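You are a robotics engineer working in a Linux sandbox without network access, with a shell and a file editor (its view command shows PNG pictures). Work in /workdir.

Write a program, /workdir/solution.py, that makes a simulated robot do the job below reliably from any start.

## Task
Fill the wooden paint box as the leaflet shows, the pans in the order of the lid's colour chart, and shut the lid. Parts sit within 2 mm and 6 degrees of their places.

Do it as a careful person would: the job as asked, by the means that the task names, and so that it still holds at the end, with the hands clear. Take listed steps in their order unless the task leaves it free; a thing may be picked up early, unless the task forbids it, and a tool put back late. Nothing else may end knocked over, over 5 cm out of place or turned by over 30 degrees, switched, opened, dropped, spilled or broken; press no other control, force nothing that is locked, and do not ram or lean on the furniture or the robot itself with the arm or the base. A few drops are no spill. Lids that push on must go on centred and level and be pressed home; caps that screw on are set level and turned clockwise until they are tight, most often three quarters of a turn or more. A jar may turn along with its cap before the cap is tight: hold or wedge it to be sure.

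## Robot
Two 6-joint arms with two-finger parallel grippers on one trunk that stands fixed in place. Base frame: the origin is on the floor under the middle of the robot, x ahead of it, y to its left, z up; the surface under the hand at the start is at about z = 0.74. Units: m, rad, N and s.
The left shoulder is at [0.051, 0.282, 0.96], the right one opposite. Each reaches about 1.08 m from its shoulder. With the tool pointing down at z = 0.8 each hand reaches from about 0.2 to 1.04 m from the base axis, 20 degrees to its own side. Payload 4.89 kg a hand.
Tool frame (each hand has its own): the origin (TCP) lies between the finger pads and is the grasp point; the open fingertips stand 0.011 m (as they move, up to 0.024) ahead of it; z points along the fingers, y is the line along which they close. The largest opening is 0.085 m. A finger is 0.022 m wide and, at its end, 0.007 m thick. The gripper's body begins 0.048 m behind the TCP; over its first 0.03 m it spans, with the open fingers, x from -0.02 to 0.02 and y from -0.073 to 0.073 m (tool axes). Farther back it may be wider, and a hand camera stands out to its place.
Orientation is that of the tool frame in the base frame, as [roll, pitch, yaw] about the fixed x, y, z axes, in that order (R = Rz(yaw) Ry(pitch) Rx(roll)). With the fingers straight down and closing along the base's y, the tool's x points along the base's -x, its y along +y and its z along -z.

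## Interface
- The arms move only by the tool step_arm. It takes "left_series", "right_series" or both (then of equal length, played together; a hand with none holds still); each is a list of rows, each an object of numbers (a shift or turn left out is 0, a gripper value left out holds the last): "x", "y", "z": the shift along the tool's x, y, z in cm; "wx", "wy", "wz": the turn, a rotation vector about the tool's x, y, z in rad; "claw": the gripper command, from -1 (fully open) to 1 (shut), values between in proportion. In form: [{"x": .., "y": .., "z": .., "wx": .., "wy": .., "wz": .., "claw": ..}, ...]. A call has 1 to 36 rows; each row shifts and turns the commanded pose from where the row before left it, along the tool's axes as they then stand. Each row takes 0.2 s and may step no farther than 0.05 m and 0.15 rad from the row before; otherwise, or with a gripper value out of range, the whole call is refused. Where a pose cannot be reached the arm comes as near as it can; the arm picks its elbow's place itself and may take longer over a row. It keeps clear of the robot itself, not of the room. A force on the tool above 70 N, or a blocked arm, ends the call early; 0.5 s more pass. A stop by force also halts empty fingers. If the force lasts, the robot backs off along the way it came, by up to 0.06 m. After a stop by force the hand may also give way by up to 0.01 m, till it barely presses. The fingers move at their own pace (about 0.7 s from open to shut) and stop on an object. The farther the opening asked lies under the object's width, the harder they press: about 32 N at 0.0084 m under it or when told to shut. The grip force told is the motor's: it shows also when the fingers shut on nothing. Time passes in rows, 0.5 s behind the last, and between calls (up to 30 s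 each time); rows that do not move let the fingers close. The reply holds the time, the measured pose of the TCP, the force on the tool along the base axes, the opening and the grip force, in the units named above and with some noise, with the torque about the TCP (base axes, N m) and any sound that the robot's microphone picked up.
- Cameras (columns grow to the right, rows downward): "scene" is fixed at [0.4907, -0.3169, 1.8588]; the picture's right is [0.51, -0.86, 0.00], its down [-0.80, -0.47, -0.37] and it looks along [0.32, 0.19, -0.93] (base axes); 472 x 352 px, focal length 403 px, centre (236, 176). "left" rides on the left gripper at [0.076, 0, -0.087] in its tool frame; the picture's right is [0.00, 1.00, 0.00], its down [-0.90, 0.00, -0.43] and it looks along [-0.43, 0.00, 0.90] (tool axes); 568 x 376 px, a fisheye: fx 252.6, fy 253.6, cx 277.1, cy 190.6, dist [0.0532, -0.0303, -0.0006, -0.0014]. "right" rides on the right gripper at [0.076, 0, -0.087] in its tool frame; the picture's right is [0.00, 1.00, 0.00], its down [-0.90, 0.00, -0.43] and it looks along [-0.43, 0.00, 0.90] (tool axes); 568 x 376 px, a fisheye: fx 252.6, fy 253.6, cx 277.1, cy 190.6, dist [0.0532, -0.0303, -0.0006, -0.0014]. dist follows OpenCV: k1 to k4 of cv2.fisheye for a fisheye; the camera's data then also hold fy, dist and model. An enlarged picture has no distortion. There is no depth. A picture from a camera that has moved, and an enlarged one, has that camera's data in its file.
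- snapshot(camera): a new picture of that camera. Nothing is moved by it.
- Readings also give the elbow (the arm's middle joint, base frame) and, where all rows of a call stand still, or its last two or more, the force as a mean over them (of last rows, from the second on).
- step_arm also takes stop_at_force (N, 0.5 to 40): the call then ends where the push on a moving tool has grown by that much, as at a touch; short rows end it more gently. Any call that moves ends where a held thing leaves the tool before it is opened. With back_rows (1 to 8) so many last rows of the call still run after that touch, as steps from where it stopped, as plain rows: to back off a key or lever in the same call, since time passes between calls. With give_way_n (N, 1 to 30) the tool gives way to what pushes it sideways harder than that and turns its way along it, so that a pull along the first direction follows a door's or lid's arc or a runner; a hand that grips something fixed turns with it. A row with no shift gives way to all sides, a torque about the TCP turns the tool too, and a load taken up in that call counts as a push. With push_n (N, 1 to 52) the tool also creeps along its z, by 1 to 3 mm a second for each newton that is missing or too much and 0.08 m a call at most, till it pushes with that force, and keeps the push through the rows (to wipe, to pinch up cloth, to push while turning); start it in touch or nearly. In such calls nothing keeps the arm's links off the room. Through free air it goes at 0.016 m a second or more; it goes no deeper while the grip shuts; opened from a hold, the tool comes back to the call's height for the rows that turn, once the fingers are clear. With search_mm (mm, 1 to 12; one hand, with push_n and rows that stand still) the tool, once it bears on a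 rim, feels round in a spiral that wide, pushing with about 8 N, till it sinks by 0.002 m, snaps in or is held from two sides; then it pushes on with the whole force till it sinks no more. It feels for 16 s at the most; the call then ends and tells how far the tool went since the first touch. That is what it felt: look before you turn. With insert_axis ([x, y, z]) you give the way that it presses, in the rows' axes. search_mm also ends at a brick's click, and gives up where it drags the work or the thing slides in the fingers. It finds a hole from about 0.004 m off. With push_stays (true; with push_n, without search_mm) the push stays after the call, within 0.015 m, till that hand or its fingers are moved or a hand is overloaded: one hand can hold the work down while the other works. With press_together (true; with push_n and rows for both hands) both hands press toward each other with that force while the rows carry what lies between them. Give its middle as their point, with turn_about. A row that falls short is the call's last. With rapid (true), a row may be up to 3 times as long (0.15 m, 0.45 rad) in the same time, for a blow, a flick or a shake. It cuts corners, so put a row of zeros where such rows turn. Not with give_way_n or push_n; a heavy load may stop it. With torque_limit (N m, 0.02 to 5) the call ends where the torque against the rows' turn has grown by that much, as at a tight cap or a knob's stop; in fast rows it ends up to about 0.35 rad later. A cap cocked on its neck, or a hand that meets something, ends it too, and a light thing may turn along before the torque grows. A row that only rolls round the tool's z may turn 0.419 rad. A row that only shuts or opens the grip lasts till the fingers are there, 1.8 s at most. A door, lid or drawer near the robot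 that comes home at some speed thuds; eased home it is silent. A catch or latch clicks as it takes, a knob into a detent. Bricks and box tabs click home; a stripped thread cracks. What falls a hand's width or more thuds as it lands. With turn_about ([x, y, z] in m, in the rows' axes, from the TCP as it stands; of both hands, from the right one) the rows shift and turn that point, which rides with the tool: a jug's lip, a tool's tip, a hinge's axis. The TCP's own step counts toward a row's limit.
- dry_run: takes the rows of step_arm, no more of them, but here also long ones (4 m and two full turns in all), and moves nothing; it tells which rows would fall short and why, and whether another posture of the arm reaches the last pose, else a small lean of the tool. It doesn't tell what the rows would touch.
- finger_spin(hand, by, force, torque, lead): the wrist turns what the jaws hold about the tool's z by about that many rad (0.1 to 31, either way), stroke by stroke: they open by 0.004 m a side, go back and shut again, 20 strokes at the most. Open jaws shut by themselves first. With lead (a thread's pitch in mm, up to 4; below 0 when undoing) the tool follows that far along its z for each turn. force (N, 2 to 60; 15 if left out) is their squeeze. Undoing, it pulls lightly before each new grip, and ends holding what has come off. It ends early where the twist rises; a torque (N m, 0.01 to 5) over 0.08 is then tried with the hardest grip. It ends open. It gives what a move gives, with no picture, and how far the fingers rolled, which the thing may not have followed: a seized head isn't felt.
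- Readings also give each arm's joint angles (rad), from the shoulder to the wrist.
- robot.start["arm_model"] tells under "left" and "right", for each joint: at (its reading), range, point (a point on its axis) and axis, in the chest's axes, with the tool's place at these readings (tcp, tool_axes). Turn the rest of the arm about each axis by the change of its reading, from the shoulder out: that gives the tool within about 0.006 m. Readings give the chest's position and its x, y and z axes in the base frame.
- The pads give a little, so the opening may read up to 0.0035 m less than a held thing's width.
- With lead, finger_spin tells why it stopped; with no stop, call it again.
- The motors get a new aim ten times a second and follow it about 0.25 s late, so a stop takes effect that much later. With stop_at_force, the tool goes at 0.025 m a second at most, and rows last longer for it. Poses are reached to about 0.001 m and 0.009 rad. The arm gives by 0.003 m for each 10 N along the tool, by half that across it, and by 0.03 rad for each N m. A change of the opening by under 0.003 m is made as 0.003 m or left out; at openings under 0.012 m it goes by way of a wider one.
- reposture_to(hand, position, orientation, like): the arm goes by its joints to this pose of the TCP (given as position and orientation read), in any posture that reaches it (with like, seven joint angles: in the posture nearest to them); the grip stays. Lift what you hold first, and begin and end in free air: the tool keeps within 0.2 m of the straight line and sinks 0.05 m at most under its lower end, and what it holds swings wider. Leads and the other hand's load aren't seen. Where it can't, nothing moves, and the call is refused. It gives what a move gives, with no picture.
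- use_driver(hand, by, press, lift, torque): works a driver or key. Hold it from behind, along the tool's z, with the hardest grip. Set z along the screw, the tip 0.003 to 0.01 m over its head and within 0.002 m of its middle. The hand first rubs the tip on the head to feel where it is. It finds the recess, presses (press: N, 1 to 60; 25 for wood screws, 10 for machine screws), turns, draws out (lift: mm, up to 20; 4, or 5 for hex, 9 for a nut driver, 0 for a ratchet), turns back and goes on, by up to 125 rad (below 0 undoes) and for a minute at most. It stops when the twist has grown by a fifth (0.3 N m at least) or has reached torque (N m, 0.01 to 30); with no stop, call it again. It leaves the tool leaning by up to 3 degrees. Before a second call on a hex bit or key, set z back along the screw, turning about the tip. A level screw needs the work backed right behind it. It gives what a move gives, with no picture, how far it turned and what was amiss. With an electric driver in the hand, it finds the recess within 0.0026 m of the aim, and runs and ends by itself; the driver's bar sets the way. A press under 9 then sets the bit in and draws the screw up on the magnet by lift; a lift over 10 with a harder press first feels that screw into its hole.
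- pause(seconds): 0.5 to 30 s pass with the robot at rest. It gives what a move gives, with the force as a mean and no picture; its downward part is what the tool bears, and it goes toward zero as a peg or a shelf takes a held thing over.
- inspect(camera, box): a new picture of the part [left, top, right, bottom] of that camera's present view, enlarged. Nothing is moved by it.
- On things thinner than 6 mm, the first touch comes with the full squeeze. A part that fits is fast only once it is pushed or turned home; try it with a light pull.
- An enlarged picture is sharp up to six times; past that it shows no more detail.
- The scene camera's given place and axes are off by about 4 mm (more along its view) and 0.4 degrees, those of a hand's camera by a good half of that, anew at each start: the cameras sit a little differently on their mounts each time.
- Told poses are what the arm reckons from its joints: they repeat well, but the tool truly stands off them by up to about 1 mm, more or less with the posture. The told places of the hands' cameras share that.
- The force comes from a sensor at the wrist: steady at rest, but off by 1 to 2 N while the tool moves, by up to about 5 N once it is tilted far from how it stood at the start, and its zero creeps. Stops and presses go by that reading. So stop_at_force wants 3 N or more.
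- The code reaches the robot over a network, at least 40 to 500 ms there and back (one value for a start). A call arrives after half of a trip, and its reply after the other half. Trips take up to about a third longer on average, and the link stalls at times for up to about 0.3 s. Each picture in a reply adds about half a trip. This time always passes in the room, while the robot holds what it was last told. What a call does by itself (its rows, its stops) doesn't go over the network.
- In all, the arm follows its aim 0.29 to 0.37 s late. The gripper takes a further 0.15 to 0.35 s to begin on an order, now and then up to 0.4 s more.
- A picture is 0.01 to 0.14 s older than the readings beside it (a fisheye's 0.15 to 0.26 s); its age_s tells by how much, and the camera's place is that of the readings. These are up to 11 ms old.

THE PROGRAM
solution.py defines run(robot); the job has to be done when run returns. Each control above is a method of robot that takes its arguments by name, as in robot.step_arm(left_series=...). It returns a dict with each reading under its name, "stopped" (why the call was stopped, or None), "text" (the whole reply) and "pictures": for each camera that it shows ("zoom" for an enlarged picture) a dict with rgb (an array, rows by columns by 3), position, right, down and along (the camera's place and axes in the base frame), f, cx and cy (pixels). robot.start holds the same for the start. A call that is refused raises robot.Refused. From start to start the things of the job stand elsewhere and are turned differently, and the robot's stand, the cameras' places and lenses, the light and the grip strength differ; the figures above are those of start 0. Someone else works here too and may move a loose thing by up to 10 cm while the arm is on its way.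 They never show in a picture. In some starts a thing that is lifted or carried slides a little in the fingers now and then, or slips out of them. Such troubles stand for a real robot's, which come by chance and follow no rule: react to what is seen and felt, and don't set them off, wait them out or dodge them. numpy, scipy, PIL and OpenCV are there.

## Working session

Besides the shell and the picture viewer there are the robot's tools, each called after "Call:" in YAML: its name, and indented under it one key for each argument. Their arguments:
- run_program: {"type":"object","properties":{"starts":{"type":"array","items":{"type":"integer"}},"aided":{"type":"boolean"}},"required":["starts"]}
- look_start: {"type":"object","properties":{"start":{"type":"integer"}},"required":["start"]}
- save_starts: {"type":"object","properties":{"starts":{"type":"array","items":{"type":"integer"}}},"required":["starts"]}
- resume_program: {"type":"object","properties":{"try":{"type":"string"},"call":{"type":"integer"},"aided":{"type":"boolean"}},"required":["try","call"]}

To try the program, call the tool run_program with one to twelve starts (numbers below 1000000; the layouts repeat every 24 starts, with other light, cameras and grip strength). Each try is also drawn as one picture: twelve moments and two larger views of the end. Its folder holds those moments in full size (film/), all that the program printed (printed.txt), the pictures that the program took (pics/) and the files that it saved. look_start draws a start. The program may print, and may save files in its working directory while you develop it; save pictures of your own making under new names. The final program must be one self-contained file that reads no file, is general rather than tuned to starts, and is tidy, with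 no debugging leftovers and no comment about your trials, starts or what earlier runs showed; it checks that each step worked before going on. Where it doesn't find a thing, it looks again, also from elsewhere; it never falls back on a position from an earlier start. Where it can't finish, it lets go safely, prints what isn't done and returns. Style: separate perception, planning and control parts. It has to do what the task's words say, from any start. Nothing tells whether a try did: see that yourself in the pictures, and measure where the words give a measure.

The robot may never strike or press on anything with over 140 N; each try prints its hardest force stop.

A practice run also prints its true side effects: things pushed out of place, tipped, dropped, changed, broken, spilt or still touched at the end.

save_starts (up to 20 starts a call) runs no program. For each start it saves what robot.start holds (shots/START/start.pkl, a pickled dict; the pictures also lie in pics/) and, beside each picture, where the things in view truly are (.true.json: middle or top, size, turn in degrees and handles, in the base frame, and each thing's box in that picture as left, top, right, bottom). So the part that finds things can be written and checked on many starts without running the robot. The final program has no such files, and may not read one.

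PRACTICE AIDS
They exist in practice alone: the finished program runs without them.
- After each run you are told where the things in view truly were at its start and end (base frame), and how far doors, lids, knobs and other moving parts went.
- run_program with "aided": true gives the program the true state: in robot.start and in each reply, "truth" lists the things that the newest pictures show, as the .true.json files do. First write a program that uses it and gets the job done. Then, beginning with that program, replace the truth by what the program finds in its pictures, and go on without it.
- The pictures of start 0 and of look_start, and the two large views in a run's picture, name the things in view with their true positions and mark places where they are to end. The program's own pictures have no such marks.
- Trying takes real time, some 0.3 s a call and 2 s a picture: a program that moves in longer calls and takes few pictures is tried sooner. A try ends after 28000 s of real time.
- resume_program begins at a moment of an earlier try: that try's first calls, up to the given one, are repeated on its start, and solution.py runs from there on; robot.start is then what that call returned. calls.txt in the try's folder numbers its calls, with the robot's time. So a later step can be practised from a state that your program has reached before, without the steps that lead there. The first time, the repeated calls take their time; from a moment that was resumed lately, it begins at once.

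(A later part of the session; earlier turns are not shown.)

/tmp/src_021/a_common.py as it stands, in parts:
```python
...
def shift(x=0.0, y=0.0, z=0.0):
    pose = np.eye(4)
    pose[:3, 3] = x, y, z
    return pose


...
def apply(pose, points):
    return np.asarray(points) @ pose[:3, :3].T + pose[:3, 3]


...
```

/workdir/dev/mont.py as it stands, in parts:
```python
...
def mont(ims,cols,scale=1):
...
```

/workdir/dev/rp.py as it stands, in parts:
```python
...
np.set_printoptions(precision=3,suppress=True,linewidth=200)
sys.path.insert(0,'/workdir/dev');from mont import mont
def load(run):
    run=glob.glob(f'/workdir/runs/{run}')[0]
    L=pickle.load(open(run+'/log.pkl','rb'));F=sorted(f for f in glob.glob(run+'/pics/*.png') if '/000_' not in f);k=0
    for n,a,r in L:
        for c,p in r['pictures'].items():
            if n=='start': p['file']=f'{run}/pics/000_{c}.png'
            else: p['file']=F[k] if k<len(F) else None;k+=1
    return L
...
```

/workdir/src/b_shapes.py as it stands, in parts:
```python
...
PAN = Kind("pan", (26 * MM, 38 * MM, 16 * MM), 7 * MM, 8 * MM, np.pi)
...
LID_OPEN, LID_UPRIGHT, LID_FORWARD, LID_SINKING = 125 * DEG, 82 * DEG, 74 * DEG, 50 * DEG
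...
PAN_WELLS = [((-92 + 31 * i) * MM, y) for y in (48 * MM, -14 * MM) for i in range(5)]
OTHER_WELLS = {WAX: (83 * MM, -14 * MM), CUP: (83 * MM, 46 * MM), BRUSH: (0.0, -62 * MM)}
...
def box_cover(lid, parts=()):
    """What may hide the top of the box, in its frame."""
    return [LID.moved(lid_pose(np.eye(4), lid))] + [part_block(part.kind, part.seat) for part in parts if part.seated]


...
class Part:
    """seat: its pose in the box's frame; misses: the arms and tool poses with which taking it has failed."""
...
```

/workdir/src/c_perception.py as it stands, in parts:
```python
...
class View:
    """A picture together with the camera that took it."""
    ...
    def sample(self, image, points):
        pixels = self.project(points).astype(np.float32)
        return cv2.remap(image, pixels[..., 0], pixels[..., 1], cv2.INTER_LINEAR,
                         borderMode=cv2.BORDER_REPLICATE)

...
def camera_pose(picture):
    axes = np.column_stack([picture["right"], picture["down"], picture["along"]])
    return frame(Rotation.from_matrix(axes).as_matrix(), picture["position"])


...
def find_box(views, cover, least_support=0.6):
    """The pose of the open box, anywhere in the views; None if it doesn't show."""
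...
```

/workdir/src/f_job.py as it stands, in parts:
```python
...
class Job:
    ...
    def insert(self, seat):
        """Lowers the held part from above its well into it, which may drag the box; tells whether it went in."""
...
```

Call:
run_program:
  starts: [1015,1021,1022,1023,1024,1025,1026,1027,1028,1029,1030,1031]

```text
start 1015: the program ran to its end; ended at 616 s after 267 calls; force stops 0; side effects: none; picture: runs/024_start1015/film.png
truly, at the start (base frame, m): wooden paint box middle [0.78, 0.008, 0.751], turned 0.0 degrees; large green pan middle [0.853, -0.129, 0.748], turned -48.0 degrees; large red pan middle [0.771, 0.209, 0.748], turned 36.0 degrees; large blue pan middle [0.829, 0.272, 0.748], turned 40.0 degrees; large yellow pan middle [0.943, -0.009, 0.748], turned -92.0 degrees; large pink pan middle [0.576, 0.219, 0.748], turned -101.0 degrees; large brown pan middle [0.623, -0.119, 0.748], turned -91.0 degrees; large teal pan middle [0.696, -0.202, 0.748], turned 144.0 degrees; large orange pan middle [0.824, -0.334, 0.748], turned 31.0 degrees; large purple pan middle [0.852, -0.439, 0.748], turned -47.0 degrees; steel water cup middle [0.695, -0.34, 0.751], turned -59.0 degrees; white wax block middle [0.847, -0.223, 0.747], turned 10.0 degrees; travel brush middle [0.942, -0.268, 0.747], turned 157.0 degrees; paint box lid middle [0.781, 0.153, 0.824], turned to 125.0 degrees (shut 0.0, open 125.0)
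truly, at the end (base frame, m): wooden paint box middle [0.78, 0.008, 0.751], turned 0.0 degrees; large green pan middle [0.75, -0.005, 0.763], turned 0.0 degrees; large red pan middle [0.75, 0.056, 0.763], turned 0.0 degrees; large blue pan middle [0.688, -0.005, 0.763], turned 179.0 degrees; large yellow pan middle [0.689, 0.057, 0.763], turned 178.0 degrees; large black pan middle [0.812, -0.006, 0.763], turned 179.0 degrees; large pink pan middle [0.781, 0.056, 0.763], turned 179.0 degrees; large brown pan middle [0.781, -0.006, 0.763], turned -1.0 degrees; large teal pan middle [0.72, -0.005, 0.763], turned 180.0 degrees; large orange pan middle [0.72, 0.057, 0.763], turned -1.0 degrees; large purple pan middle [0.812, 0.056, 0.763], turned -1.0 degrees; steel water cup middle [0.864, 0.054, 0.761], turned 7.0 degrees; white wax block middle [0.863, -0.007, 0.764], turned 0.0 degrees; travel brush middle [0.78, -0.054, 0.765], turned -115.0 degrees
truly, parts that move: paint box lid turns from 0 (shut) to 125 (open) degrees: 125 at the start, -0 to 125 on the way, -0 at the end
The box is filled and shut.

start 1021: the program ran to its end; ended at 645 s after 287 calls; force stops 0; side effects: none; picture: runs/024_start1021/film.png
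truly, at the start (base frame, m): wooden paint box middle [0.715, -0.064, 0.751], turned -21.0 degrees; large green pan middle [0.67, 0.274, 0.748], turned -131.0 degrees; large red pan middle [0.733, 0.243, 0.748], turned 69.0 degrees; large blue pan middle [0.732, 0.126, 0.748], turned -40.0 degrees; large yellow pan middle [0.949, 0.044, 0.748], turned 156.0 degrees; large black pan middle [0.546, 0.138, 0.748], turned 162.0 degrees; large pink pan middle [0.821, 0.183, 0.748], turned -122.0 degrees; large brown pan middle [0.895, -0.306, 0.748], turned 90.0 degrees; large teal pan middle [0.472, -0.189, 0.748], turned -177.0 degrees; large orange pan middle [0.777, -0.24, 0.748], turned 71.0 degrees; large purple pan middle [0.753, -0.406, 0.748], turned -74.0 degrees; steel water cup middle [0.679, -0.387, 0.751], turned 45.0 degrees; white wax block middle [0.812, 0.28, 0.747], turned 40.0 degrees; travel brush middle [0.837, -0.33, 0.747], turned 162.0 degrees; paint box leaflet middle [1.053, -0.317, 0.873], turned -95.0 degrees; paint box lid middle [0.767, 0.071, 0.824], turned to 125.0 degrees (shut 0.0, open 125.0)
truly, at the end (base frame, m): wooden paint box middle [0.716, -0.065, 0.751], turned -21.0 degrees; large green pan middle [0.683, -0.067, 0.763], turned 159.0 degrees; large red pan middle [0.706, -0.01, 0.763], turned 159.0 degrees; large blue pan middle [0.625, -0.045, 0.763], turned -21.0 degrees; large yellow pan middle [0.648, 0.013, 0.763], turned 159.0 degrees; large black pan middle [0.741, -0.09, 0.763], turned 159.0 degrees; large pink pan middle [0.734, -0.021, 0.763], turned -21.0 degrees; large brown pan middle [0.712, -0.078, 0.763], turned 159.0 degrees; large teal pan middle [0.654, -0.056, 0.763], turned 159.0 degrees; large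 orange pan middle [0.677, 0.002, 0.763], turned -21.0 degrees; large purple pan middle [0.763, -0.031, 0.763], turned -21.0 degrees; steel water cup middle [0.81, -0.052, 0.761], turned 114.0 degrees; white wax block middle [0.788, -0.108, 0.764], turned -21.0 degrees; travel brush middle [0.694, -0.122, 0.765], turned -136.0 degrees
truly, parts that move: paint box lid turns from 0 (shut) to 125 (open) degrees: 125 at the start, -0 to 125 on the way, -0 at the end
Trying again: the blue pan isn't where it was.
The box is filled and shut.

start 1022: the program ran to its end; ended at 655 s after 271 calls; force stops 0; side effects: none; picture: runs/024_start1022/film.png
truly, at the start (base frame, m): wooden paint box middle [0.92, -0.113, 0.751], turned 12.0 degrees; large green pan middle [0.728, 0.015, 0.748], turned 152.0 degrees; large red pan middle [0.816, 0.148, 0.748], turned -1.0 degrees; large blue pan middle [0.936, 0.03, 0.748], turned 115.0 degrees; large yellow pan middle [0.849, 0.051, 0.748], turned -132.0 degrees; large black pan middle [0.733, 0.122, 0.748], turned 60.0 degrees; large pink pan middle [0.57, -0.02, 0.748], turned -90.0 degrees; large brown pan middle [0.632, -0.156, 0.748], turned -61.0 degrees; large teal pan middle [0.721, -0.311, 0.748], turned -56.0 degrees; large orange pan middle [0.734, -0.2, 0.748], turned -14.0 degrees; large purple pan middle [0.577, -0.406, 0.748], turned -15.0 degrees; steel water cup middle [0.686, -0.498, 0.751], turned 17.0 degrees; white wax block middle [0.759, 0.183, 0.747], turned -175.0 degrees; travel brush middle [0.794, -0.363, 0.747], turned 139.0 degrees; paint box lid middle [0.89, 0.028, 0.824], turned to 125.0 degrees (shut 0.0, open 125.0)
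truly, at the end (base frame, m): wooden paint box middle [0.917, -0.118, 0.751], turned 12.0 degrees; large green pan middle [0.891, -0.138, 0.763], turned -168.0 degrees; large red pan middle [0.878, -0.077, 0.763], turned 12.0 degrees; large blue pan middle [0.83, -0.15, 0.763], turned -168.0 degrees; large yellow pan middle [0.817, -0.089, 0.763], turned -168.0 degrees; large black pan middle [0.951, -0.125, 0.763], turned -168.0 degrees; large pink pan middle [0.908, -0.07, 0.763], turned -168.0 degrees; large brown pan middle [0.921, -0.132, 0.763], turned 12.0 degrees; large teal pan middle [0.86, -0.144, 0.763], turned 12.0 degrees; large orange pan middle [0.847, -0.083, 0.763], turned 12.0 degrees; large purple pan middle [0.939, -0.064, 0.763], turned 12.0 degrees; steel water cup middle [0.989, -0.056, 0.761], turned 58.0 degrees; white wax block middle [1.001, -0.115, 0.764], turned -168.0 degrees; travel brush middle [0.93, -0.179, 0.765], turned -103.0 degrees
truly, parts that move: paint box lid turns from 0 (shut) to 125 (open) degrees: 125 at the start, -0 to 125 on the way, -0 at the end
Trying again: the blue pan isn't where it was.
The box is filled and shut.

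start 1023: the program ran to its end; ended at 623 s after 283 calls; force stops 0; side effects: none; picture: runs/024_start1023/film.png
truly, at the start (base frame, m): wooden paint box middle [0.699, -0.112, 0.751], turned 13.0 degrees; large green pan middle [0.986, -0.009, 0.748], turned 137.0 degrees; large red pan middle [0.909, -0.085, 0.748], turned -54.0 degrees; large blue pan middle [0.909, 0.09, 0.748], turned 86.0 degrees; large yellow pan middle [0.604, 0.156, 0.748], turned 102.0 degrees; large black pan middle [0.75, 0.041, 0.748], turned -40.0 degrees; large pink pan middle [0.781, 0.139, 0.748], turned -49.0 degrees; large brown pan middle [0.793, -0.411, 0.748], turned -20.0 degrees; large teal pan middle [0.88, -0.574, 0.748], turned -109.0 degrees; large orange pan middle [0.601, -0.428, 0.748], turned -94.0 degrees; large purple pan middle [0.854, -0.287, 0.748], turned -116.0 degrees; steel water cup middle [0.76, -0.305, 0.751], turned 170.0 degrees; white wax block middle [0.594, 0.075, 0.747], turned -51.0 degrees; travel brush middle [0.843, -0.416, 0.747], turned 152.0 degrees; paint box lid middle [0.667, 0.029, 0.824], turned to 125.0 degrees (shut 0.0, open 125.0)
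truly, at the end (base frame, m): wooden paint box middle [0.695, -0.113, 0.751], turned 12.0 degrees; large green pan middle [0.669, -0.133, 0.763], turned -168.0 degrees; large red pan middle [0.656, -0.073, 0.763], turned 12.0 degrees; large blue pan middle [0.609, -0.147, 0.763], turned -168.0 degrees; large yellow pan middle [0.596, -0.087, 0.763], turned -167.0 degrees; large black pan middle [0.73, -0.12, 0.763], turned 13.0 degrees; large pink pan middle [0.686, -0.066, 0.763], turned -168.0 degrees; large brown pan middle [0.7, -0.127, 0.763], turned 13.0 degrees; large teal pan middle [0.639, -0.14, 0.763], turned 13.0 degrees; large orange pan middle [0.625, -0.08, 0.763], turned 12.0 degrees; large purple pan middle [0.716, -0.06, 0.763], turned -168.0 degrees; steel water cup middle [0.767, -0.05, 0.761], turned -101.0 degrees; white wax block middle [0.78, -0.109, 0.764], turned 12.0 degrees; travel brush middle [0.709, -0.174, 0.765], turned -102.0 degrees
truly, parts that move: paint box lid turns from 0 (shut) to 125 (open) degrees: 125 at the start, -0 to 125 on the way, -0 at the end
The box is filled and shut.

start 1024: the program ran to its end; ended at 535 s after 248 calls; force stops 0; side effects: none; picture: runs/024_start1024/film.png
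truly, at the start (base frame, m): wooden paint box middle [0.915, 0.128, 0.751], turned -1.0 degrees; large green pan middle [0.735, 0.36, 0.748], turned -63.0 degrees; large red pan middle [0.488, 0.237, 0.748], turned -21.0 degrees; large blue pan middle [0.726, 0.157, 0.748], turned -104.0 degrees; large yellow pan middle [0.746, -0.04, 0.748], turned 92.0 degrees; large black pan middle [0.74, 0.435, 0.748], turned -132.0 degrees; large pink pan middle [0.747, 0.063, 0.748], turned -69.0 degrees; large brown pan middle [0.768, -0.103, 0.748], turned -166.0 degrees; large teal pan middle [0.619, 0.059, 0.748], turned -148.0 degrees; large orange pan middle [0.76, -0.26, 0.748], turned -65.0 degrees; large purple pan middle [0.689, -0.137, 0.748], turned 169.0 degrees; steel water cup middle [0.588, -0.131, 0.751], turned -94.0 degrees; white wax block middle [0.68, 0.291, 0.747], turned 125.0 degrees; travel brush middle [0.849, -0.12, 0.747], turned 151.0 degrees; paint box lid middle [0.918, 0.272, 0.824], turned to 125.0 degrees (shut 0.0, open 125.0)
truly, at the end (base frame, m): wooden paint box middle [0.914, 0.128, 0.751], turned -1.0 degrees; large green pan middle [0.884, 0.114, 0.763], turned 0.0 degrees; large red pan middle [0.885, 0.176, 0.763], turned -1.0 degrees; large blue pan middle [0.822, 0.115, 0.763], turned 179.0 degrees; large yellow pan middle [0.822, 0.177, 0.763], turned 179.0 degrees; large black pan middle [0.945, 0.114, 0.763], turned 179.0 degrees; large pink pan middle [0.915, 0.175, 0.763], turned -1.0 degrees; large brown pan middle [0.914, 0.114, 0.763], turned 179.0 degrees; large teal pan middle [0.852, 0.114, 0.763], turned 180.0 degrees; large orange pan middle [0.854, 0.176, 0.763], turned -1.0 degrees; large purple pan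 middle [0.946, 0.175, 0.763], turned 179.0 degrees; steel water cup middle [0.998, 0.173, 0.761], turned -64.0 degrees; white wax block middle [0.996, 0.113, 0.764], turned 179.0 degrees; travel brush middle [0.911, 0.066, 0.765], turned -115.0 degrees
truly, parts that move: paint box lid turns from 0 (shut) to 125 (open) degrees: 125 at the start, -0 to 125 on the way, -0 at the end
Trying again: the fingers didn't get the yellow pan.
Trying again: the yellow pan isn't where it was.
The box is filled and shut.

start 1025: the program ran to its end; ended at 545 s after 242 calls; force stops 0; side effects: none; picture: runs/024_start1025/film.png
truly, at the start (base frame, m): wooden paint box middle [0.872, -0.135, 0.751], turned 15.0 degrees; large green pan middle [0.748, 0.251, 0.748], turned 40.0 degrees; large red pan middle [0.534, 0.004, 0.748], turned -25.0 degrees; large blue pan middle [0.62, 0.12, 0.748], turned 37.0 degrees; large yellow pan middle [0.685, 0.243, 0.748], turned -47.0 degrees; large black pan middle [0.608, 0.043, 0.748], turned 10.0 degrees; large pink pan middle [0.826, 0.19, 0.748], turned -14.0 degrees; large brown pan middle [0.697, 0.027, 0.748], turned -174.0 degrees; large teal pan middle [0.767, -0.359, 0.748], turned -167.0 degrees; large orange pan middle [0.696, -0.371, 0.748], turned -48.0 degrees; large purple pan middle [0.731, -0.289, 0.748], turned 165.0 degrees; steel water cup middle [0.691, -0.213, 0.751], turned 171.0 degrees; white wax block middle [0.58, -0.133, 0.747], turned -5.0 degrees; travel brush middle [0.827, -0.401, 0.747], turned 143.0 degrees; paint box lid middle [0.835, 0.005, 0.824], turned to 125.0 degrees (shut 0.0, open 125.0)
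truly, at the end (base frame, m): wooden paint box middle [0.869, -0.138, 0.751], turned 15.0 degrees; large green pan middle [0.843, -0.159, 0.763], turned 15.0 degrees; large red pan middle [0.828, -0.099, 0.763], turned 15.0 degrees; large blue pan middle [0.784, -0.175, 0.763], turned 15.0 degrees; large yellow pan middle [0.768, -0.115, 0.763], turned 14.0 degrees; large black pan middle [0.903, -0.143, 0.763], turned 15.0 degrees; large pink pan middle [0.858, -0.091, 0.763], turned 14.0 degrees; large brown pan middle [0.873, -0.152, 0.763], turned -165.0 degrees; large teal pan middle [0.814, -0.167, 0.763], turned -165.0 degrees; large orange pan middle [0.798, -0.107, 0.763], turned 14.0 degrees; large purple pan middle [0.888, -0.084, 0.763], turned -165.0 degrees; steel water cup middle [0.938, -0.073, 0.761], turned -130.0 degrees; white wax block middle [0.952, -0.131, 0.764], turned 15.0 degrees; travel brush middle [0.885, -0.198, 0.765], turned -99.0 degrees
truly, parts that move: paint box lid turns from 0 (shut) to 125 (open) degrees: 125 at the start, -0 to 125 on the way, -0 at the end
The box is filled and shut.

start 1026: the program ran to its end; ended at 642 s after 299 calls; force stops 0; side effects: none; picture: runs/024_start1026/film.png
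truly, at the start (base frame, m): wooden paint box middle [0.795, 0.032, 0.751], turned -7.0 degrees; large green pan middle [0.584, 0.076, 0.748], turned -10.0 degrees; large red pan middle [0.761, 0.202, 0.748], turned 129.0 degrees; large blue pan middle [1.004, 0.222, 0.748], turned -40.0 degrees; large yellow pan middle [0.693, 0.28, 0.748], turned -167.0 degrees; large black pan middle [0.92, 0.24, 0.748], turned 49.0 degrees; large pink pan middle [0.761, 0.277, 0.748], turned -140.0 degrees; large brown pan middle [0.613, -0.148, 0.748], turned -155.0 degrees; large teal pan middle [0.588, -0.033, 0.748], turned 139.0 degrees; large orange pan middle [0.725, -0.298, 0.748], turned 102.0 degrees; large purple pan middle [0.627, -0.251, 0.748], turned 169.0 degrees; steel water cup middle [0.887, -0.309, 0.751], turned 78.0 degrees; white wax block middle [0.879, 0.171, 0.747], turned -113.0 degrees; travel brush middle [0.771, -0.166, 0.747], turned 131.0 degrees; paint box lid middle [0.813, 0.176, 0.824], turned to 125.0 degrees (shut 0.0, open 125.0)
truly, at the end (base frame, m): wooden paint box middle [0.793, 0.032, 0.751], turned -7.0 degrees; large green pan middle [0.762, 0.022, 0.763], turned -7.0 degrees; large red pan middle [0.769, 0.083, 0.763], turned 173.0 degrees; large blue pan middle [0.701, 0.03, 0.763], turned -7.0 degrees; large yellow pan middle [0.708, 0.091, 0.763], turned 173.0 degrees; large black pan middle [0.824, 0.014, 0.763], turned -8.0 degrees; large pink pan middle [0.8, 0.079, 0.763], turned -7.0 degrees; large brown pan middle [0.792, 0.018, 0.763], turned 172.0 degrees; large teal pan middle [0.731, 0.025, 0.763], turned 173.0 degrees; large orange pan middle [0.739, 0.087, 0.763], turned 173.0 degrees; large purple pan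 middle [0.831, 0.075, 0.763], turned 173.0 degrees; white wax block middle [0.874, 0.007, 0.764], turned -7.0 degrees; travel brush middle [0.786, -0.029, 0.765], turned -122.0 degrees
truly, parts that move: paint box lid turns from 0 (shut) to 125 (open) degrees: 125 at the start, -0 to 125 on the way, -0 at the end
The box is filled and shut.

start 1027: the program ran to its end; ended at 509 s after 251 calls; force stops 0; side effects: none; picture: runs/024_start1027/film.png
truly, at the start (base frame, m): wooden paint box middle [0.707, -0.227, 0.751], turned -168.0 degrees; large green pan middle [0.578, -0.065, 0.748], turned 76.0 degrees; large red pan middle [0.922, 0.069, 0.748], turned 34.0 degrees; large blue pan middle [0.691, 0.148, 0.748], turned -37.0 degrees; large yellow pan middle [0.91, 0.007, 0.748], turned 139.0 degrees; large black pan middle [0.842, 0.004, 0.748], turned 125.0 degrees; large pink pan middle [0.881, 0.198, 0.748], turned 55.0 degrees; large brown pan middle [1.001, -0.289, 0.748], turned 45.0 degrees; large teal pan middle [0.8, -0.388, 0.748], turned -173.0 degrees; large orange pan middle [0.73, -0.018, 0.748], turned 48.0 degrees; large purple pan middle [0.881, -0.103, 0.748], turned 108.0 degrees; steel water cup middle [0.892, -0.25, 0.751], turned 83.0 degrees; white wax block middle [0.791, -0.067, 0.747], turned -102.0 degrees; travel brush middle [0.925, -0.434, 0.747], turned 179.0 degrees; paint box lid middle [0.737, -0.369, 0.824], turned to 125.0 degrees (shut 0.0, open 125.0)
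truly, at the end (base frame, m): wooden paint box middle [0.705, -0.228, 0.751], turned -168.0 degrees; large green pan middle [0.732, -0.208, 0.763], turned 12.0 degrees; large red pan middle [0.745, -0.269, 0.763], turned 12.0 degrees; large blue pan middle [0.793, -0.195, 0.763], turned 12.0 degrees; large yellow pan middle [0.805, -0.256, 0.763], turned -168.0 degrees; large black pan middle [0.671, -0.221, 0.763], turned -168.0 degrees; large pink pan middle [0.714, -0.275, 0.763], turned 12.0 degrees; large brown pan middle [0.701, -0.214, 0.763], turned 12.0 degrees; large teal pan middle [0.762, -0.201, 0.763], turned -168.0 degrees; large orange pan middle [0.775, -0.262, 0.763], turned 12.0 degrees; large purple pan middle [0.683, -0.282, 0.763], turned -168.0 degrees; steel water cup middle [0.633, -0.29, 0.761], turned 20.0 degrees; white wax block middle [0.621, -0.232, 0.764], turned -168.0 degrees; travel brush middle [0.691, -0.167, 0.765], turned 77.0 degrees; paint box lid middle [0.705, -0.228, 0.775], turned to -0.0 degrees (shut 0.0, open 125.0)
truly, parts that move: paint box lid turns from 0 (shut) to 125 (open) degrees: 125 at the start, -0 to 125 on the way, -0 at the end
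The box is filled and shut.

start 1028: the program ran to its end; ended at 518 s after 243 calls; force stops 0; side effects: none; picture: runs/024_start1028/film.png
truly, at the start (base frame, m): wooden paint box middle [0.81, -0.02, 0.751], turned -90.0 degrees; large green pan middle [0.654, 0.152, 0.748], turned -115.0 degrees; large red pan middle [0.842, 0.3, 0.748], turned 81.0 degrees; large blue pan middle [0.651, 0.016, 0.748], turned 174.0 degrees; large yellow pan middle [0.766, 0.141, 0.748], turned 173.0 degrees; large black pan middle [0.62, -0.119, 0.748], turned -124.0 degrees; large pink pan middle [0.874, 0.223, 0.748], turned 163.0 degrees; large brown pan middle [0.686, -0.276, 0.748], turned 89.0 degrees; large teal pan middle [0.757, -0.277, 0.748], turned 5.0 degrees; large orange pan middle [0.826, -0.299, 0.748], turned 85.0 degrees; large purple pan middle [0.93, -0.264, 0.748], turned -6.0 degrees; steel water cup middle [0.699, -0.185, 0.751], turned -148.0 degrees; white wax block middle [0.845, 0.155, 0.747], turned -120.0 degrees; travel brush middle [0.877, -0.255, 0.747], turned 158.0 degrees
truly, at the end (base frame, m): wooden paint box middle [0.81, -0.02, 0.751], turned -90.0 degrees; large green pan middle [0.796, 0.01, 0.763], turned -90.0 degrees; large red pan middle [0.858, 0.01, 0.763], turned -90.0 degrees; large blue pan middle [0.796, 0.072, 0.763], turned 90.0 degrees; large yellow pan middle [0.858, 0.072, 0.763], turned 90.0 degrees; large black pan middle [0.796, -0.052, 0.763], turned -90.0 degrees; large pink pan middle [0.858, -0.021, 0.763], turned 90.0 degrees; large brown pan middle [0.796, -0.021, 0.763], turned 90.0 degrees; large teal pan middle [0.796, 0.041, 0.763], turned 90.0 degrees; large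 orange pan middle [0.858, 0.041, 0.763], turned 90.0 degrees; large purple pan middle [0.858, -0.052, 0.763], turned 90.0 degrees; steel water cup middle [0.856, -0.103, 0.761], turned -148.0 degrees; white wax block middle [0.796, -0.103, 0.764], turned 90.0 degrees; travel brush middle [0.747, -0.02, 0.765], turned 156.0 degrees
truly, parts that move: paint box lid turns from 0 (shut) to 125 (open) degrees: 125 at the start, -0 to 125 on the way, -0 at the end
Trying again: the teal pan isn't where it was.
The box is filled and shut.

start 1029: the program ran to its end; ended at 650 s after 259 calls; force stops 0; side effects: none; picture: runs/024_start1029/film.png
truly, at the start (base frame, m): wooden paint box middle [0.811, -0.053, 0.751], turned 87.0 degrees; large green pan middle [0.655, -0.045, 0.748], turned -13.0 degrees; large red pan middle [0.865, 0.174, 0.748], turned 88.0 degrees; large blue pan middle [0.682, 0.083, 0.748], turned 2.0 degrees; large yellow pan middle [0.688, 0.192, 0.748], turned -151.0 degrees; large black pan middle [0.7, 0.282, 0.748], turned -118.0 degrees; large pink pan middle [0.805, 0.215, 0.748], turned -43.0 degrees; large brown pan middle [0.879, -0.232, 0.748], turned -100.0 degrees; large teal pan middle [0.57, -0.344, 0.748], turned -112.0 degrees; large orange pan middle [0.791, -0.464, 0.748], turned 80.0 degrees; large purple pan middle [0.631, -0.315, 0.748], turned 122.0 degrees; steel water cup middle [0.582, -0.165, 0.751], turned 149.0 degrees; white wax block middle [0.571, 0.163, 0.747], turned -128.0 degrees; travel brush middle [0.797, -0.346, 0.747], turned 121.0 degrees; paint box lid middle [0.667, -0.046, 0.824], turned to 125.0 degrees (shut 0.0, open 125.0)
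truly, at the end (base frame, m): wooden paint box middle [0.811, -0.053, 0.751], turned 87.0 degrees; large green pan middle [0.824, -0.084, 0.763], turned 87.0 degrees; large red pan middle [0.761, -0.08, 0.763], turned 87.0 degrees; large blue pan middle [0.821, -0.145, 0.763], turned 87.0 degrees; large yellow pan middle [0.759, -0.143, 0.763], turned -93.0 degrees; large black pan middle [0.827, -0.021, 0.763], turned 87.0 degrees; large pink pan middle [0.764, -0.049, 0.763], turned -93.0 degrees; large brown pan middle [0.825, -0.053, 0.763], turned -93.0 degrees; large teal pan middle [0.822, -0.115, 0.763], turned -93.0 degrees; large orange pan middle [0.76, -0.111, 0.763], turned -93.0 degrees; large purple pan middle [0.765, -0.018, 0.763], turned -93.0 degrees; steel water cup middle [0.77, 0.033, 0.761], turned 12.0 degrees; white wax block middle [0.829, 0.029, 0.764], turned -93.0 degrees; travel brush middle [0.873, -0.056, 0.765], turned -27.0 degrees
truly, parts that move: paint box lid turns from 0 (shut) to 125 (open) degrees: 125 at the start, -0 to 125 on the way, -0 at the end
The box is filled and shut.

start 1030: the program ran to its end; ended at 722 s after 301 calls; force stops 0; side effects: none; picture: runs/024_start1030/film.png
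truly, at the start (base frame, m): wooden paint box middle [0.732, -0.038, 0.751], turned -16.0 degrees; large green pan middle [0.534, -0.133, 0.748], turned 104.0 degrees; large red pan middle [0.702, 0.173, 0.748], turned -35.0 degrees; large blue pan middle [0.916, 0.085, 0.748], turned 40.0 degrees; large yellow pan middle [0.871, 0.239, 0.748], turned -12.0 degrees; large black pan middle [0.8, 0.131, 0.748], turned 96.0 degrees; large pink pan middle [0.98, 0.127, 0.748], turned 61.0 degrees; large brown pan middle [0.764, -0.456, 0.748], turned -75.0 degrees; large teal pan middle [0.591, -0.326, 0.748], turned 50.0 degrees; large orange pan middle [0.635, -0.214, 0.748], turned -142.0 degrees; large purple pan middle [0.908, -0.03, 0.748], turned -57.0 degrees; steel water cup middle [0.721, -0.394, 0.751], turned -166.0 degrees; white wax block middle [0.816, -0.242, 0.747], turned -94.0 degrees; travel brush middle [0.718, -0.265, 0.747], turned 141.0 degrees; paint box lid middle [0.772, 0.101, 0.824], turned to 125.0 degrees (shut 0.0, open 125.0)
truly, at the end (base frame, m): wooden paint box middle [0.731, -0.039, 0.751], turned -16.0 degrees; large green pan middle [0.698, -0.044, 0.763], turned 164.0 degrees; large blue pan middle [0.639, -0.027, 0.763], turned -16.0 degrees; large black pan middle [0.758, -0.062, 0.763], turned 164.0 degrees; large brown pan middle [0.728, -0.053, 0.763], turned -16.0 degrees; large teal pan middle [0.669, -0.035, 0.763], turned -16.0 degrees; white wax block middle [0.807, -0.076, 0.764], turned 164.0 degrees; travel brush middle [0.714, -0.098, 0.765], turned -130.0 degrees
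truly, parts that move: paint box lid turns from 0 (shut) to 125 (open) degrees: 125 at the start, -0 to 125 on the way, -0 at the end
The box is filled and shut.

start 1031: the program ran to its end; ended at 764 s after 319 calls; force stops 0; side effects: none; picture: runs/024_start1031/film.png
truly, at the start (base frame, m): wooden paint box middle [0.859, 0.105, 0.751], turned 22.0 degrees; large green pan middle [0.775, -0.131, 0.748], turned 34.0 degrees; large red pan middle [0.666, 0.308, 0.748], turned -156.0 degrees; large blue pan middle [0.918, 0.273, 0.748], turned -94.0 degrees; large yellow pan middle [0.813, 0.311, 0.748], turned 92.0 degrees; large black pan middle [0.563, 0.18, 0.748], turned -16.0 degrees; large pink pan middle [0.592, 0.329, 0.748], turned -140.0 degrees; large brown pan middle [0.693, -0.242, 0.748], turned -30.0 degrees; large teal pan middle [0.715, -0.128, 0.748], turned 81.0 degrees; large orange pan middle [0.826, -0.203, 0.748], turned 166.0 degrees; large purple pan middle [0.577, -0.209, 0.748], turned 152.0 degrees; steel water cup middle [0.778, -0.304, 0.751], turned -68.0 degrees; white wax block middle [0.65, 0.004, 0.747], turned 111.0 degrees; travel brush middle [0.933, -0.211, 0.747], turned 152.0 degrees; paint box lid middle [0.805, 0.239, 0.824], turned to 125.0 degrees (shut 0.0, open 125.0)
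truly, at the end (base frame, m): wooden paint box middle [0.857, 0.103, 0.751], turned 22.0 degrees; large green pan middle [0.835, 0.078, 0.763], turned 22.0 degrees; large red pan middle [0.812, 0.136, 0.763], turned -158.0 degrees; large blue pan middle [0.778, 0.055, 0.763], turned 22.0 degrees; large yellow pan middle [0.754, 0.113, 0.763], turned -158.0 degrees; large black pan middle [0.893, 0.102, 0.763], turned 22.0 degrees; large pink pan middle [0.841, 0.148, 0.763], turned -158.0 degrees; large brown pan middle [0.864, 0.09, 0.763], turned 22.0 degrees; large teal pan middle [0.806, 0.067, 0.763], turned -158.0 degrees; large orange pan middle [0.783, 0.124, 0.763], turned -158.0 degrees; large purple pan middle [0.869, 0.159, 0.763], turned -158.0 degrees; steel water cup middle [0.917, 0.176, 0.761], turned 41.0 degrees; white wax block middle [0.939, 0.121, 0.764], turned -157.0 degrees; travel brush middle [0.881, 0.045, 0.765], turned -92.0 degrees
truly, parts that move: paint box lid turns from 0 (shut) to 125 (open) degrees: 125 at the start, -0 to 125 on the way, -0 at the end
Trying again: the yellow pan isn't where it was.
Trying again: a part slipped out of the fingers.
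Trying again: a part slipped out of the fingers.
Trying again: a part slipped out of the fingers.
The box is filled and shut.
```

```bash
cd /workdir; cat > dev/final_look.py <<'E'
import sys,json; sys.path.insert(0,'/workdir/dev')
from rp import *
ims=[]
for d in sorted(glob.glob('/workdir/runs/'+sys.argv[1]+'_*')):
    F=[f for f in sorted(glob.glob(d+'/pics/*.png')) if 'zoom' not in f]
    best=None
    for f in F[-2:-4:-1]:
        p=json.load(open(f[:-3]+'json'));p['rgb']=np.array(Image.open(f).convert('RGB'))
        v=View(p,camera_pose(p),np.ones(3))
        parts=[Part('',k,shift(*w,k.size[2]/2-k.well_depth),None,None,True) for k,w in [(PAN,w) for w in PAN_WELLS]+list(OTHER_WELLS.items())]
        b=find_box([v],box_cover(LID_OPEN,parts),0.4)
        if b is not None: best=v,b
    if best is None: im=cv2.resize(v.rgb,(330,250))
    else:
        v,b=best;xs,ys=np.meshgrid(np.linspace(-.132,.132,330),np.linspace(.1,-.1,250))
        im=v.sample(v.rgb,apply(b,np.dstack([xs,ys,0*xs+.006])))
    im=np.ascontiguousarray(im[...,::-1].clip(0,255).astype(np.uint8));cv2.putText(im,d.split('start')[-1],(4,16),0,.55,(0,255,255),2);ims.append(im)
cv2.imwrite('/tmp/final.png',mont(ims,4))
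E
export OMP_NUM_THREADS=1; python dev/final_look.py 024; ls /workdir; ls /workdir/*.png /tmp/*leaf* 2>/dev/null | head
```

```text
dev
pics
runs
shots
solution.py
src
start0
view
```

View /tmp/final.png

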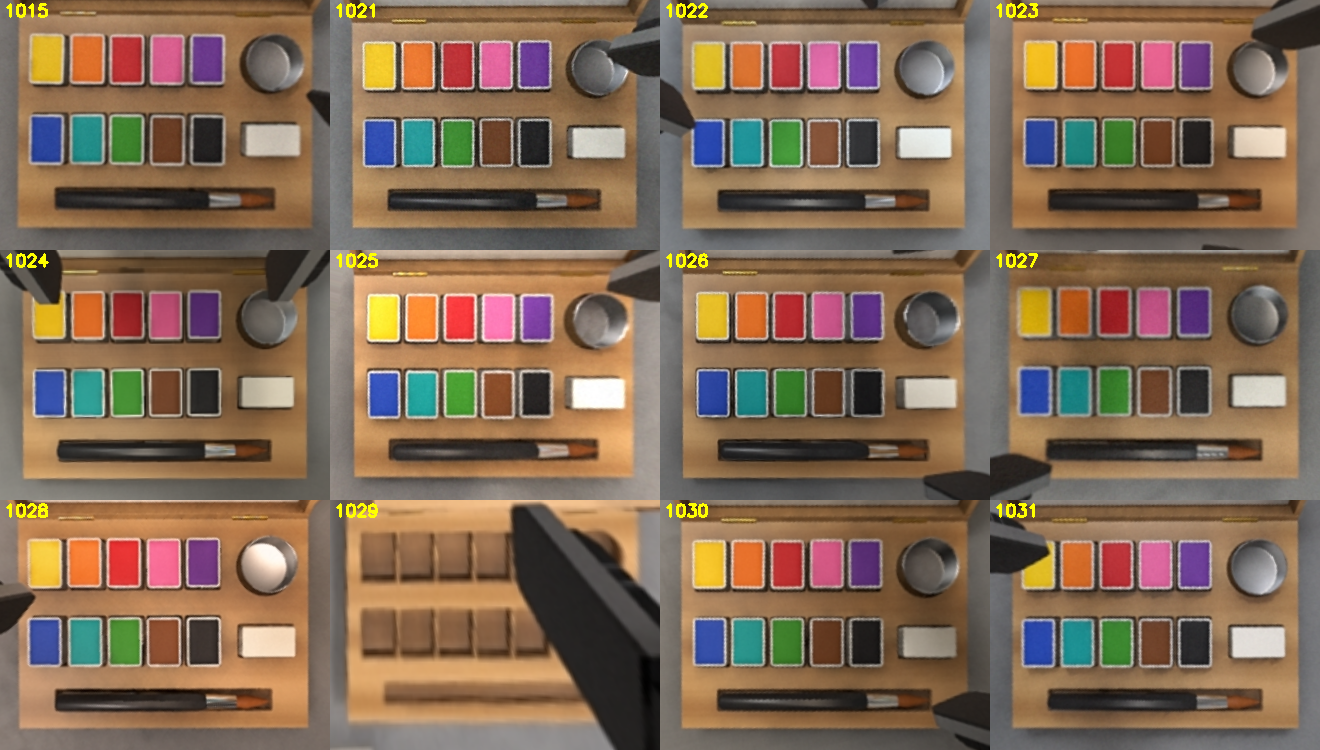

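```bash
cd /workdir; sed -i 's/if b is not None: best=v,b/if b is not None: best=v,b;break/' dev/final_look.py; for d in runs/0{19,20,22,23}_*; do echo -n "$(basename $d | sed 's/_start/ /') "; grep -A8 "PICK brush" $d/trace.txt | grep -E "PICK brush|fit_held|RELEASE|fit_seated" | tail -4 | sed -E 's/^\[[^]]*\] //; s/sup [0-9. ]*(max [0-9.]*)?//; s/ w[0-9].*//; s/ w [0-9].*//; s/\|[^)]*\)/)/; s/PICK brush //; s/fit_//; s/brush True//' | tr '\n' ' '; echo; done; ls runs/024_start1024/pics/*.png | tail -12; tail -32 runs/024_start1024/calls.txt | tr '\n' ';'
```

```text
019 120 RELEASE off (-0.2 0.6 -0.8 ) seated  (0.1 0.5 0.0 ) seated yellow pan True (-0.1 0.4 -0.0 ) seated orange pan True (0.0 -0.1 -0.0 ) 
019 121 RELEASE off (0.4 0.0 -1.5 ) seated  (-0.7 -0.0 0.0 ) seated yellow pan True (-0.3 0.2 -0.0 ) seated orange pan True (-0.0 0.0 -0.0 ) 
019 123 RELEASE off (0.9 -0.3 -1.4 ) seated  (-0.1 -0.2 0.0 ) seated yellow pan True (-0.8 0.0 0.0 ) seated orange pan True (-0.4 0.6 -0.0 ) 
019 124 RELEASE off (-0.6 -0.6 -1.1 ) seated  (0.1 -0.5 0.0 ) seated yellow pan True (-0.4 0.4 -0.0 ) seated orange pan True (-0.3 0.4 -0.0 ) 
019 130 RELEASE off (-0.7 -0.1 -2.0 ) seated  (0.8 -0.1 0.0 ) seated yellow pan True (-0.7 0.4 0.0 ) seated orange pan True (-0.5 0.3 -0.0 ) 
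019 133 RELEASE off (-0.6 0.3 -1.7 ) seated  (0.6 0.2 0.0 ) seated yellow pan True (-0.5 0.3 -0.0 ) seated orange pan True (-0.5 0.2 -0.0 ) 
019 134 RELEASE off (-1.0 -0.4 -2.1 ) seated  (0.6 0.4 0.0 ) seated yellow pan True (-0.5 0.4 -0.0 ) seated orange pan True (-0.3 0.4 -0.0 ) 
019 135 RELEASE off (-0.5 -0.3 -1.6 ) seated  (0.8 -0.2 0.0 ) seated yellow pan True (-0.4 0.3 -0.0 ) seated orange pan True (-0.2 0.2 -0.0 ) 
019 138 RELEASE off (-0.5 0.1 -1.9 ) seated  (0.6 0.2 0.0 ) seated yellow pan True (-0.1 0.0 -0.0 ) seated orange pan True (0.6 0.1 -0.0 ) 
019 141 RELEASE off (-0.1 -0.6 -0.9 ) seated  (-0.1 0.3 0.0 ) seated yellow pan True (-0.3 0.3 -0.0 ) seated orange pan True (-0.2 -0.0 -0.0 ) 
019 142 RELEASE off (0.3 0.0 -1.9 ) seated  (-0.3 0.2 0.0 ) seated yellow pan True (-0.3 0.4 -0.0 ) seated orange pan True (-0.1 0.4 -0.0 ) 
019 143 RELEASE off (-0.8 0.5 -1.4 ) seated  (0.9 0.4 -0.0 ) seated yellow pan True (-0.5 0.7 -0.0 ) seated orange pan True (-0.3 0.5 -0.0 ) 
020 122 RELEASE off (0.1 -0.0 -1.2 ) seated  (-0.1 0.1 0.0 ) seated yellow pan True (-0.1 0.2 -0.0 ) seated orange pan True (0.3 0.2 0.0 ) 
020 125 RELEASE off (-0.4 -0.1 -1.7 ) seated  (0.3 -0.5 0.0 ) seated yellow pan True (-0.7 0.5 0.0 ) seated orange pan True (-0.4 0.2 -0.0 ) 
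020 126 RELEASE off (0.8 -0.1 -1.7 ) seated  (-0.1 0.1 0.0 ) seated yellow pan True (-0.3 0.4 -0.0 ) seated orange pan True (-0.6 0.4 -0.0 ) 
020 127 RELEASE off (1.0 -0.0 -1.1 ) seated  (-0.2 0.3 0.0 ) seated yellow pan True (-0.4 0.5 -0.0 ) seated orange pan True (-0.3 0.5 -0.0 ) 
020 128 RELEASE off (-0.1 -0.0 -1.9 ) seated  (0.2 0.1 -0.0 ) seated yellow pan True (-0.5 0.5 -0.0 ) seated orange pan True (0.1 0.6 -0.0 ) 
020 129 RELEASE off (0.3 -0.0 -1.2 ) seated  (0.3 -0.1 0.0 ) seated yellow pan True (-0.5 0.8 0.0 ) seated orange pan True (-0.1 0.6 -0.0 ) 
020 131 RELEASE off (0.7 -0.0 -1.0 ) seated  (0.4 0.6 0.0 ) seated yellow pan True (-0.7 0.6 0.0 ) seated orange pan True (-0.6 0.3 -0.0 ) 
020 132 RELEASE off (-0.2 0.0 -2.0 ) seated  (0.3 1.5 0.0 ) seated yellow pan True (-0.9 0.5 0.0 ) seated orange pan True (-0.2 0.6 0.0 ) 
020 136 RELEASE off (-0.5 -0.0 -2.2 ) seated  (-0.1 -0.9 0.0 ) seated yellow pan True (-0.6 0.4 0.0 ) seated orange pan True (-0.4 0.5 -0.0 ) 
020 137 RELEASE off (-0.0 -0.0 -1.8 ) seated  (-0.4 0.2 0.0 ) seated yellow pan True (-0.1 0.0 -0.0 ) seated orange pan True (-0.2 0.0 0.0 ) 
020 139 RELEASE off (1.1 -0.0 -1.4 ) seated  (-0.3 0.3 -0.0 ) seated yellow pan True (-0.6 0.4 0.0 ) seated orange pan True (-0.4 0.5 -0.0 ) 
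020 140 RELEASE off (0.2 0.0 -1.0 ) seated  (0.5 -0.3 0.0 ) seated yellow pan True (-0.6 0.7 -0.0 ) seated orange pan True (-0.4 0.3 -0.0 ) 
022 1009 RELEASE off (0.3 -0.0 -0.8 ) seated  (0.2 1.4 0.0 ) seated yellow pan True (-0.5 0.5 -0.0 ) seated orange pan True (-0.4 0.5 -0.0 ) 
022 1010 RELEASE off (-0.4 -0.1 -1.3 ) seated  (0.8 -0.4 0.0 ) seated yellow pan True (0.1 0.4 -0.0 ) seated orange pan True (0.3 0.5 0.0 ) 
022 1011 RELEASE off (0.5 -0.0 -1.3 ) seated  (-0.1 0.1 0.0 ) seated yellow pan True (-0.2 0.1 -0.0 ) seated orange pan True (-0.2 0.3 -0.0 ) 
022 1012 RELEASE off (-0.3 -0.0 -2.1 ) seated  (0.4 0.7 0.0 ) seated yellow pan True (0.0 0.1 -0.0 ) seated orange pan True (-0.3 0.4 -0.0 ) 
022 1016 RELEASE off (0.3 -0.1 -2.4 ) seated  (0.1 -0.3 0.0 ) seated yellow pan True (0.1 -0.3 -0.0 ) seated orange pan True (0.1 0.3 0.0 ) 
022 1019 RELEASE off (-0.1 -0.0 -1.9 ) seated  (-0.2 -0.1 0.0 ) seated yellow pan True (-0.2 0.3 -0.0 ) seated orange pan True (0.0 0.3 -0.0 ) 
023 121 
023 124 RELEASE off (0.2 -0.0 -0.8 ) seated  (-0.5 -0.0 0.0 ) seated yellow pan True (-0.4 0.5 -0.0 ) seated orange pan True (0.0 0.0 -0.0 ) 
023 133 RELEASE off (0.4 -0.1 -1.8 ) seated  (0.5 -0.1 0.0 ) seated yellow pan True (-0.5 0.5 -0.0 ) seated orange pan True (-0.2 0.5 -0.0 ) 
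023 135 RELEASE off (-0.3 -0.0 -1.4 ) seated  (-0.1 0.1 0.0 ) seated yellow pan True (-0.1 0.4 -0.0 ) seated orange pan True (-0.2 0.3 -0.0 ) 
023 138 RELEASE off (0.4 0.0 -1.8 ) seated  (0.2 -0.0 0.0 ) seated yellow pan True (-0.0 0.3 -0.0 ) seated orange pan True (0.4 0.1 -0.0 ) 
023 142 RELEASE off (1.0 -0.0 -1.3 ) seated  (0.1 0.0 0.0 ) seated yellow pan True (-0.2 0.6 0.0 ) seated orange pan True (-0.2 0.0 -0.0 ) 
runs/024_start1024/pics/248_zoom.png
runs/024_start1024/pics/253_zoom.png
runs/024_start1024/pics/255_zoom.png
runs/024_start1024/pics/256_zoom.png
runs/024_start1024/pics/257_zoom.png
runs/024_start1024/pics/264_zoom.png
runs/024_start1024/pics/265_zoom.png
runs/024_start1024/pics/270_zoom.png
runs/024_start1024/pics/271_zoom.png
runs/024_start1024/pics/273_left.png
runs/024_start1024/pics/276_zoom.png
runs/024_start1024/pics/282_left.png
217 458.6 s inspect;218 464.2 s step_arm;219 464.4 s inspect;220 465.4 s inspect;221 465.7 s inspect;222 468.3 s step_arm;223 470.5 s step_arm;224 471.9 s step_arm;225 474.2 s step_arm;226 479.7 s step_arm;227 479.9 s inspect;228 480.2 s inspect;229 483.2 s step_arm;230 485.3 s step_arm;231 487.2 s step_arm;232 489.0 s step_arm;233 489.2 s inspect;234 489.5 s inspect;235 495.0 s step_arm;236 495.2 s snapshot;237 501.8 s step_arm;238 502.0 s inspect;239 504.4 s step_arm;240 515.4 s step_arm;241 516.9 s step_arm;242 519.4 s step_arm;243 522.0 s pause;244 522.2 s snapshot;245 524.7 s step_arm;246 529.0 s step_arm;247 530.5 s step_arm;248 535.2 s step_arm;
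```

```bash
cd /workdir; sed -n '/^def find_again/,$p' src/c_perception.py
```

```text
def find_again(views, world, part):
    """The exact pose of a part that lies about where it was; None if it doesn't."""
    kind, blockers = part.kind, world.tall_blocks()
    floor = part.pose @ shift(z=-kind.size[2] / 2)
    guesses = [pose for view in views for _, pose in matches_on(view, kind, floor, 0.035, blockers, 5)]
    for sighting in distinct(sightings_at(views, kind, [part.pose] + guesses, blockers, 0.55)):
        if sighting.name in (part.name, kind.name):
            return nearest_alike(kind, sighting.pose, part.pose)
    return None


def may_be(view, world, part, kind, pose):
    """Tells whether what shows at this pose may be the part, lying in this way, and is no other known part."""
    return (0 < place(pose)[2] - TABLE < 0.055
            and all(block.distance(place(pose)) > 3 * MM for block in world.part_blocks(part))
            and identify([view], kind, pose) in (part.name, kind.name))


def guesses_for(view, world, part, kind, floor, radius):
    """The scores and poses of what may be the part, lying in this way on a plane."""
    return [(score, pose) for score, pose in matches_on(view, kind, floor, radius, world.tall_blocks(), 12)
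            if may_be(view, world, part, kind, pose)]


def likely_places(view, world, part):
    """Places at which a view may show the part, tipped over or lying on the box."""
    found = []
    for kind, height in itertools.product(part.ways_to_lie(), (TABLE, BOX_TOP)):
        guesses = guesses_for(view, world, part, kind, footprint(view, height), 0.2)
        found += [Sighting(None, kind, pose, score) for score, pose in guesses if score > 0.79]
    return [place(sighting.pose) for sighting in distinct(found)]


def fit_fallen(views, world, part, near, kind, tilts):
    """The best fit of the part as of this kind, at any height and about so tilted, in views from several sides."""
    guesses, fits = [], []
    for view, lean, height in itertools.product(views, tilts, (-0.015, 0, 0.015, 0.03, 0.045)):
        floor = shift(*near[:2], TABLE) @ turn(lean) @ shift(z=height)
        if unit(view.eye - place(floor)) @ floor[:3, 2] > 0.6:
            guesses += guesses_for(view, world, part, kind, floor, 0.07)
    blockers = world.tall_blocks() + [block.grown(-MM) for block in world.part_blocks(part)]
    for _, guess in sorted(guesses, key=lambda guess: -guess[0] - 0.05 * is_level(guess[1]))[:40]:
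        facing = [view for view in views if unit(view.eye - place(guess)) @ guess[:3, 2] > 0.3]
        tilt = 0 if is_level(guess) else 20 * DEG
        slack = 8 * MM, 8 * MM, 8 * MM, tilt * (kind is not BRUSH), tilt, 12 * DEG * (kind is not CUP)
        if len(facing) > 1:
            found = fit_raised(facing, kind, guess, slack, 5 * MM, blockers)
            if (found.shown > 0.5 and part_block(kind, found.pose).corners()[:, 2].min() > TABLE - 5 * MM
                    and any(may_be(view, world, part, kind, found.pose) for view in facing)):
                fits.append(found)
    return max(fits, key=lambda found: found.support + 0.04 * is_level(found.pose), default=Fit(None, 0, 0))


def paint_toward_x(views, kind, pose):
    """The pose of a tipped part, turned so that its paint, if that is on one of its sides, is toward x."""
    both = pose, pose @ turn(np.pi * Z)
    view, shown = max(itertools.product(views, (0, 1)),
                      key=lambda choice: unit(choice[0].eye - place(pose)) @ both[choice[1]][:3, 0])
    side = view.colour(apply(both[shown] @ turn(np.pi / 2 * Y), patch(6 * MM, 8 * MM, kind.size[0] / 2)))
    top = view.colour(apply(pose, patch(4 * MM, 8 * MM, kind.size[2] / 2)))
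    return both[shown if side.min() ** 2 < 0.12 * side.max() * top.min() else 1 - shown]


def find_fallen(views, world, part, near):
    """A sighting of the part near a place, however it lies; None if it doesn't show."""
    best, askew = None, leans(8) if part.kind is BRUSH else leans(15, 30, 45)
    for tilts, kind in itertools.product((leans(), askew), part.ways_to_lie()):
        found = fit_fallen(views, world, part, near, kind, tilts)
        if found.support > max(best.quality if best else 0, 0.85 if kind.righted else 0.6):
            pose = paint_toward_x(views, kind, found.pose) if kind.righted else found.pose
            best = Sighting(part.name, kind, settled(kind, pose), found.support)
        if found.support > 0.95:
            break
    return best


def distinct(sightings):
    """The best sighting of each part and at each place."""
    kept = []
    for sighting in sorted(sightings, key=lambda sighting: -sighting.quality):
        if all(sighting.name != other.name and length(place(sighting.pose) - place(other.pose)) > 0.018
               for other in kept):
            kept.append(sighting)
    return kept


def fit_held(views, kind, expected):
    """The pose in the tool's frame of the held part, which may have slid down; None if it doesn't show."""
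    def fit_from(slide):
        found = fit(bare, OUTLINES[kind], tool @ expected @ shift(z=-slide), slack, 2.5 * MM)
        return found._replace(support=found.support - 10 * slide)

    bare, tool = [view.without_hand() for view in views], views[0].tool
    slack = 0.1 * MM, 0.1 * MM, 3 * MM, 0, 0.5 * DEG, 2 * DEG * (kind is not CUP)
    best = max(map(fit_from, (0, 3 * MM, 6 * MM)), key=lambda found: found.support)
    return inverse(tool) @ best.pose if best.support > 0.4 else None


def fit_seated(views, world, box, part):
    """The pose in the box's frame of a part that lies level in or near its well; None if it doesn't show so."""
    blockers = [world.lid_block(), *(block.grown(-MM) for block in world.part_blocks(part))]
    slack = level_slack(3 * MM, 3 * MM / max(part.kind.size) * (part.kind is not CUP))
    found = fit(views, upper_outline(part.kind), box @ part.seat, slack, 2.5 * MM, blockers)
    return inverse(box) @ found.pose if found.support > 0.55 else None


def overlooked(view, world, cells):
    """Those of the places on the table at which the view wouldn't show a part well."""
    around = cells[:, None] + 0.018 * np.array([X, -X, Y, -Y])
    shown = view.sees(around, world.tall_blocks()).all(axis=1)
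    return cells[~(shown & (view.pixel_size(cells) < 1.8 * MM) & (unit(view.eye - cells)[:, 2] > 0.55))]
```

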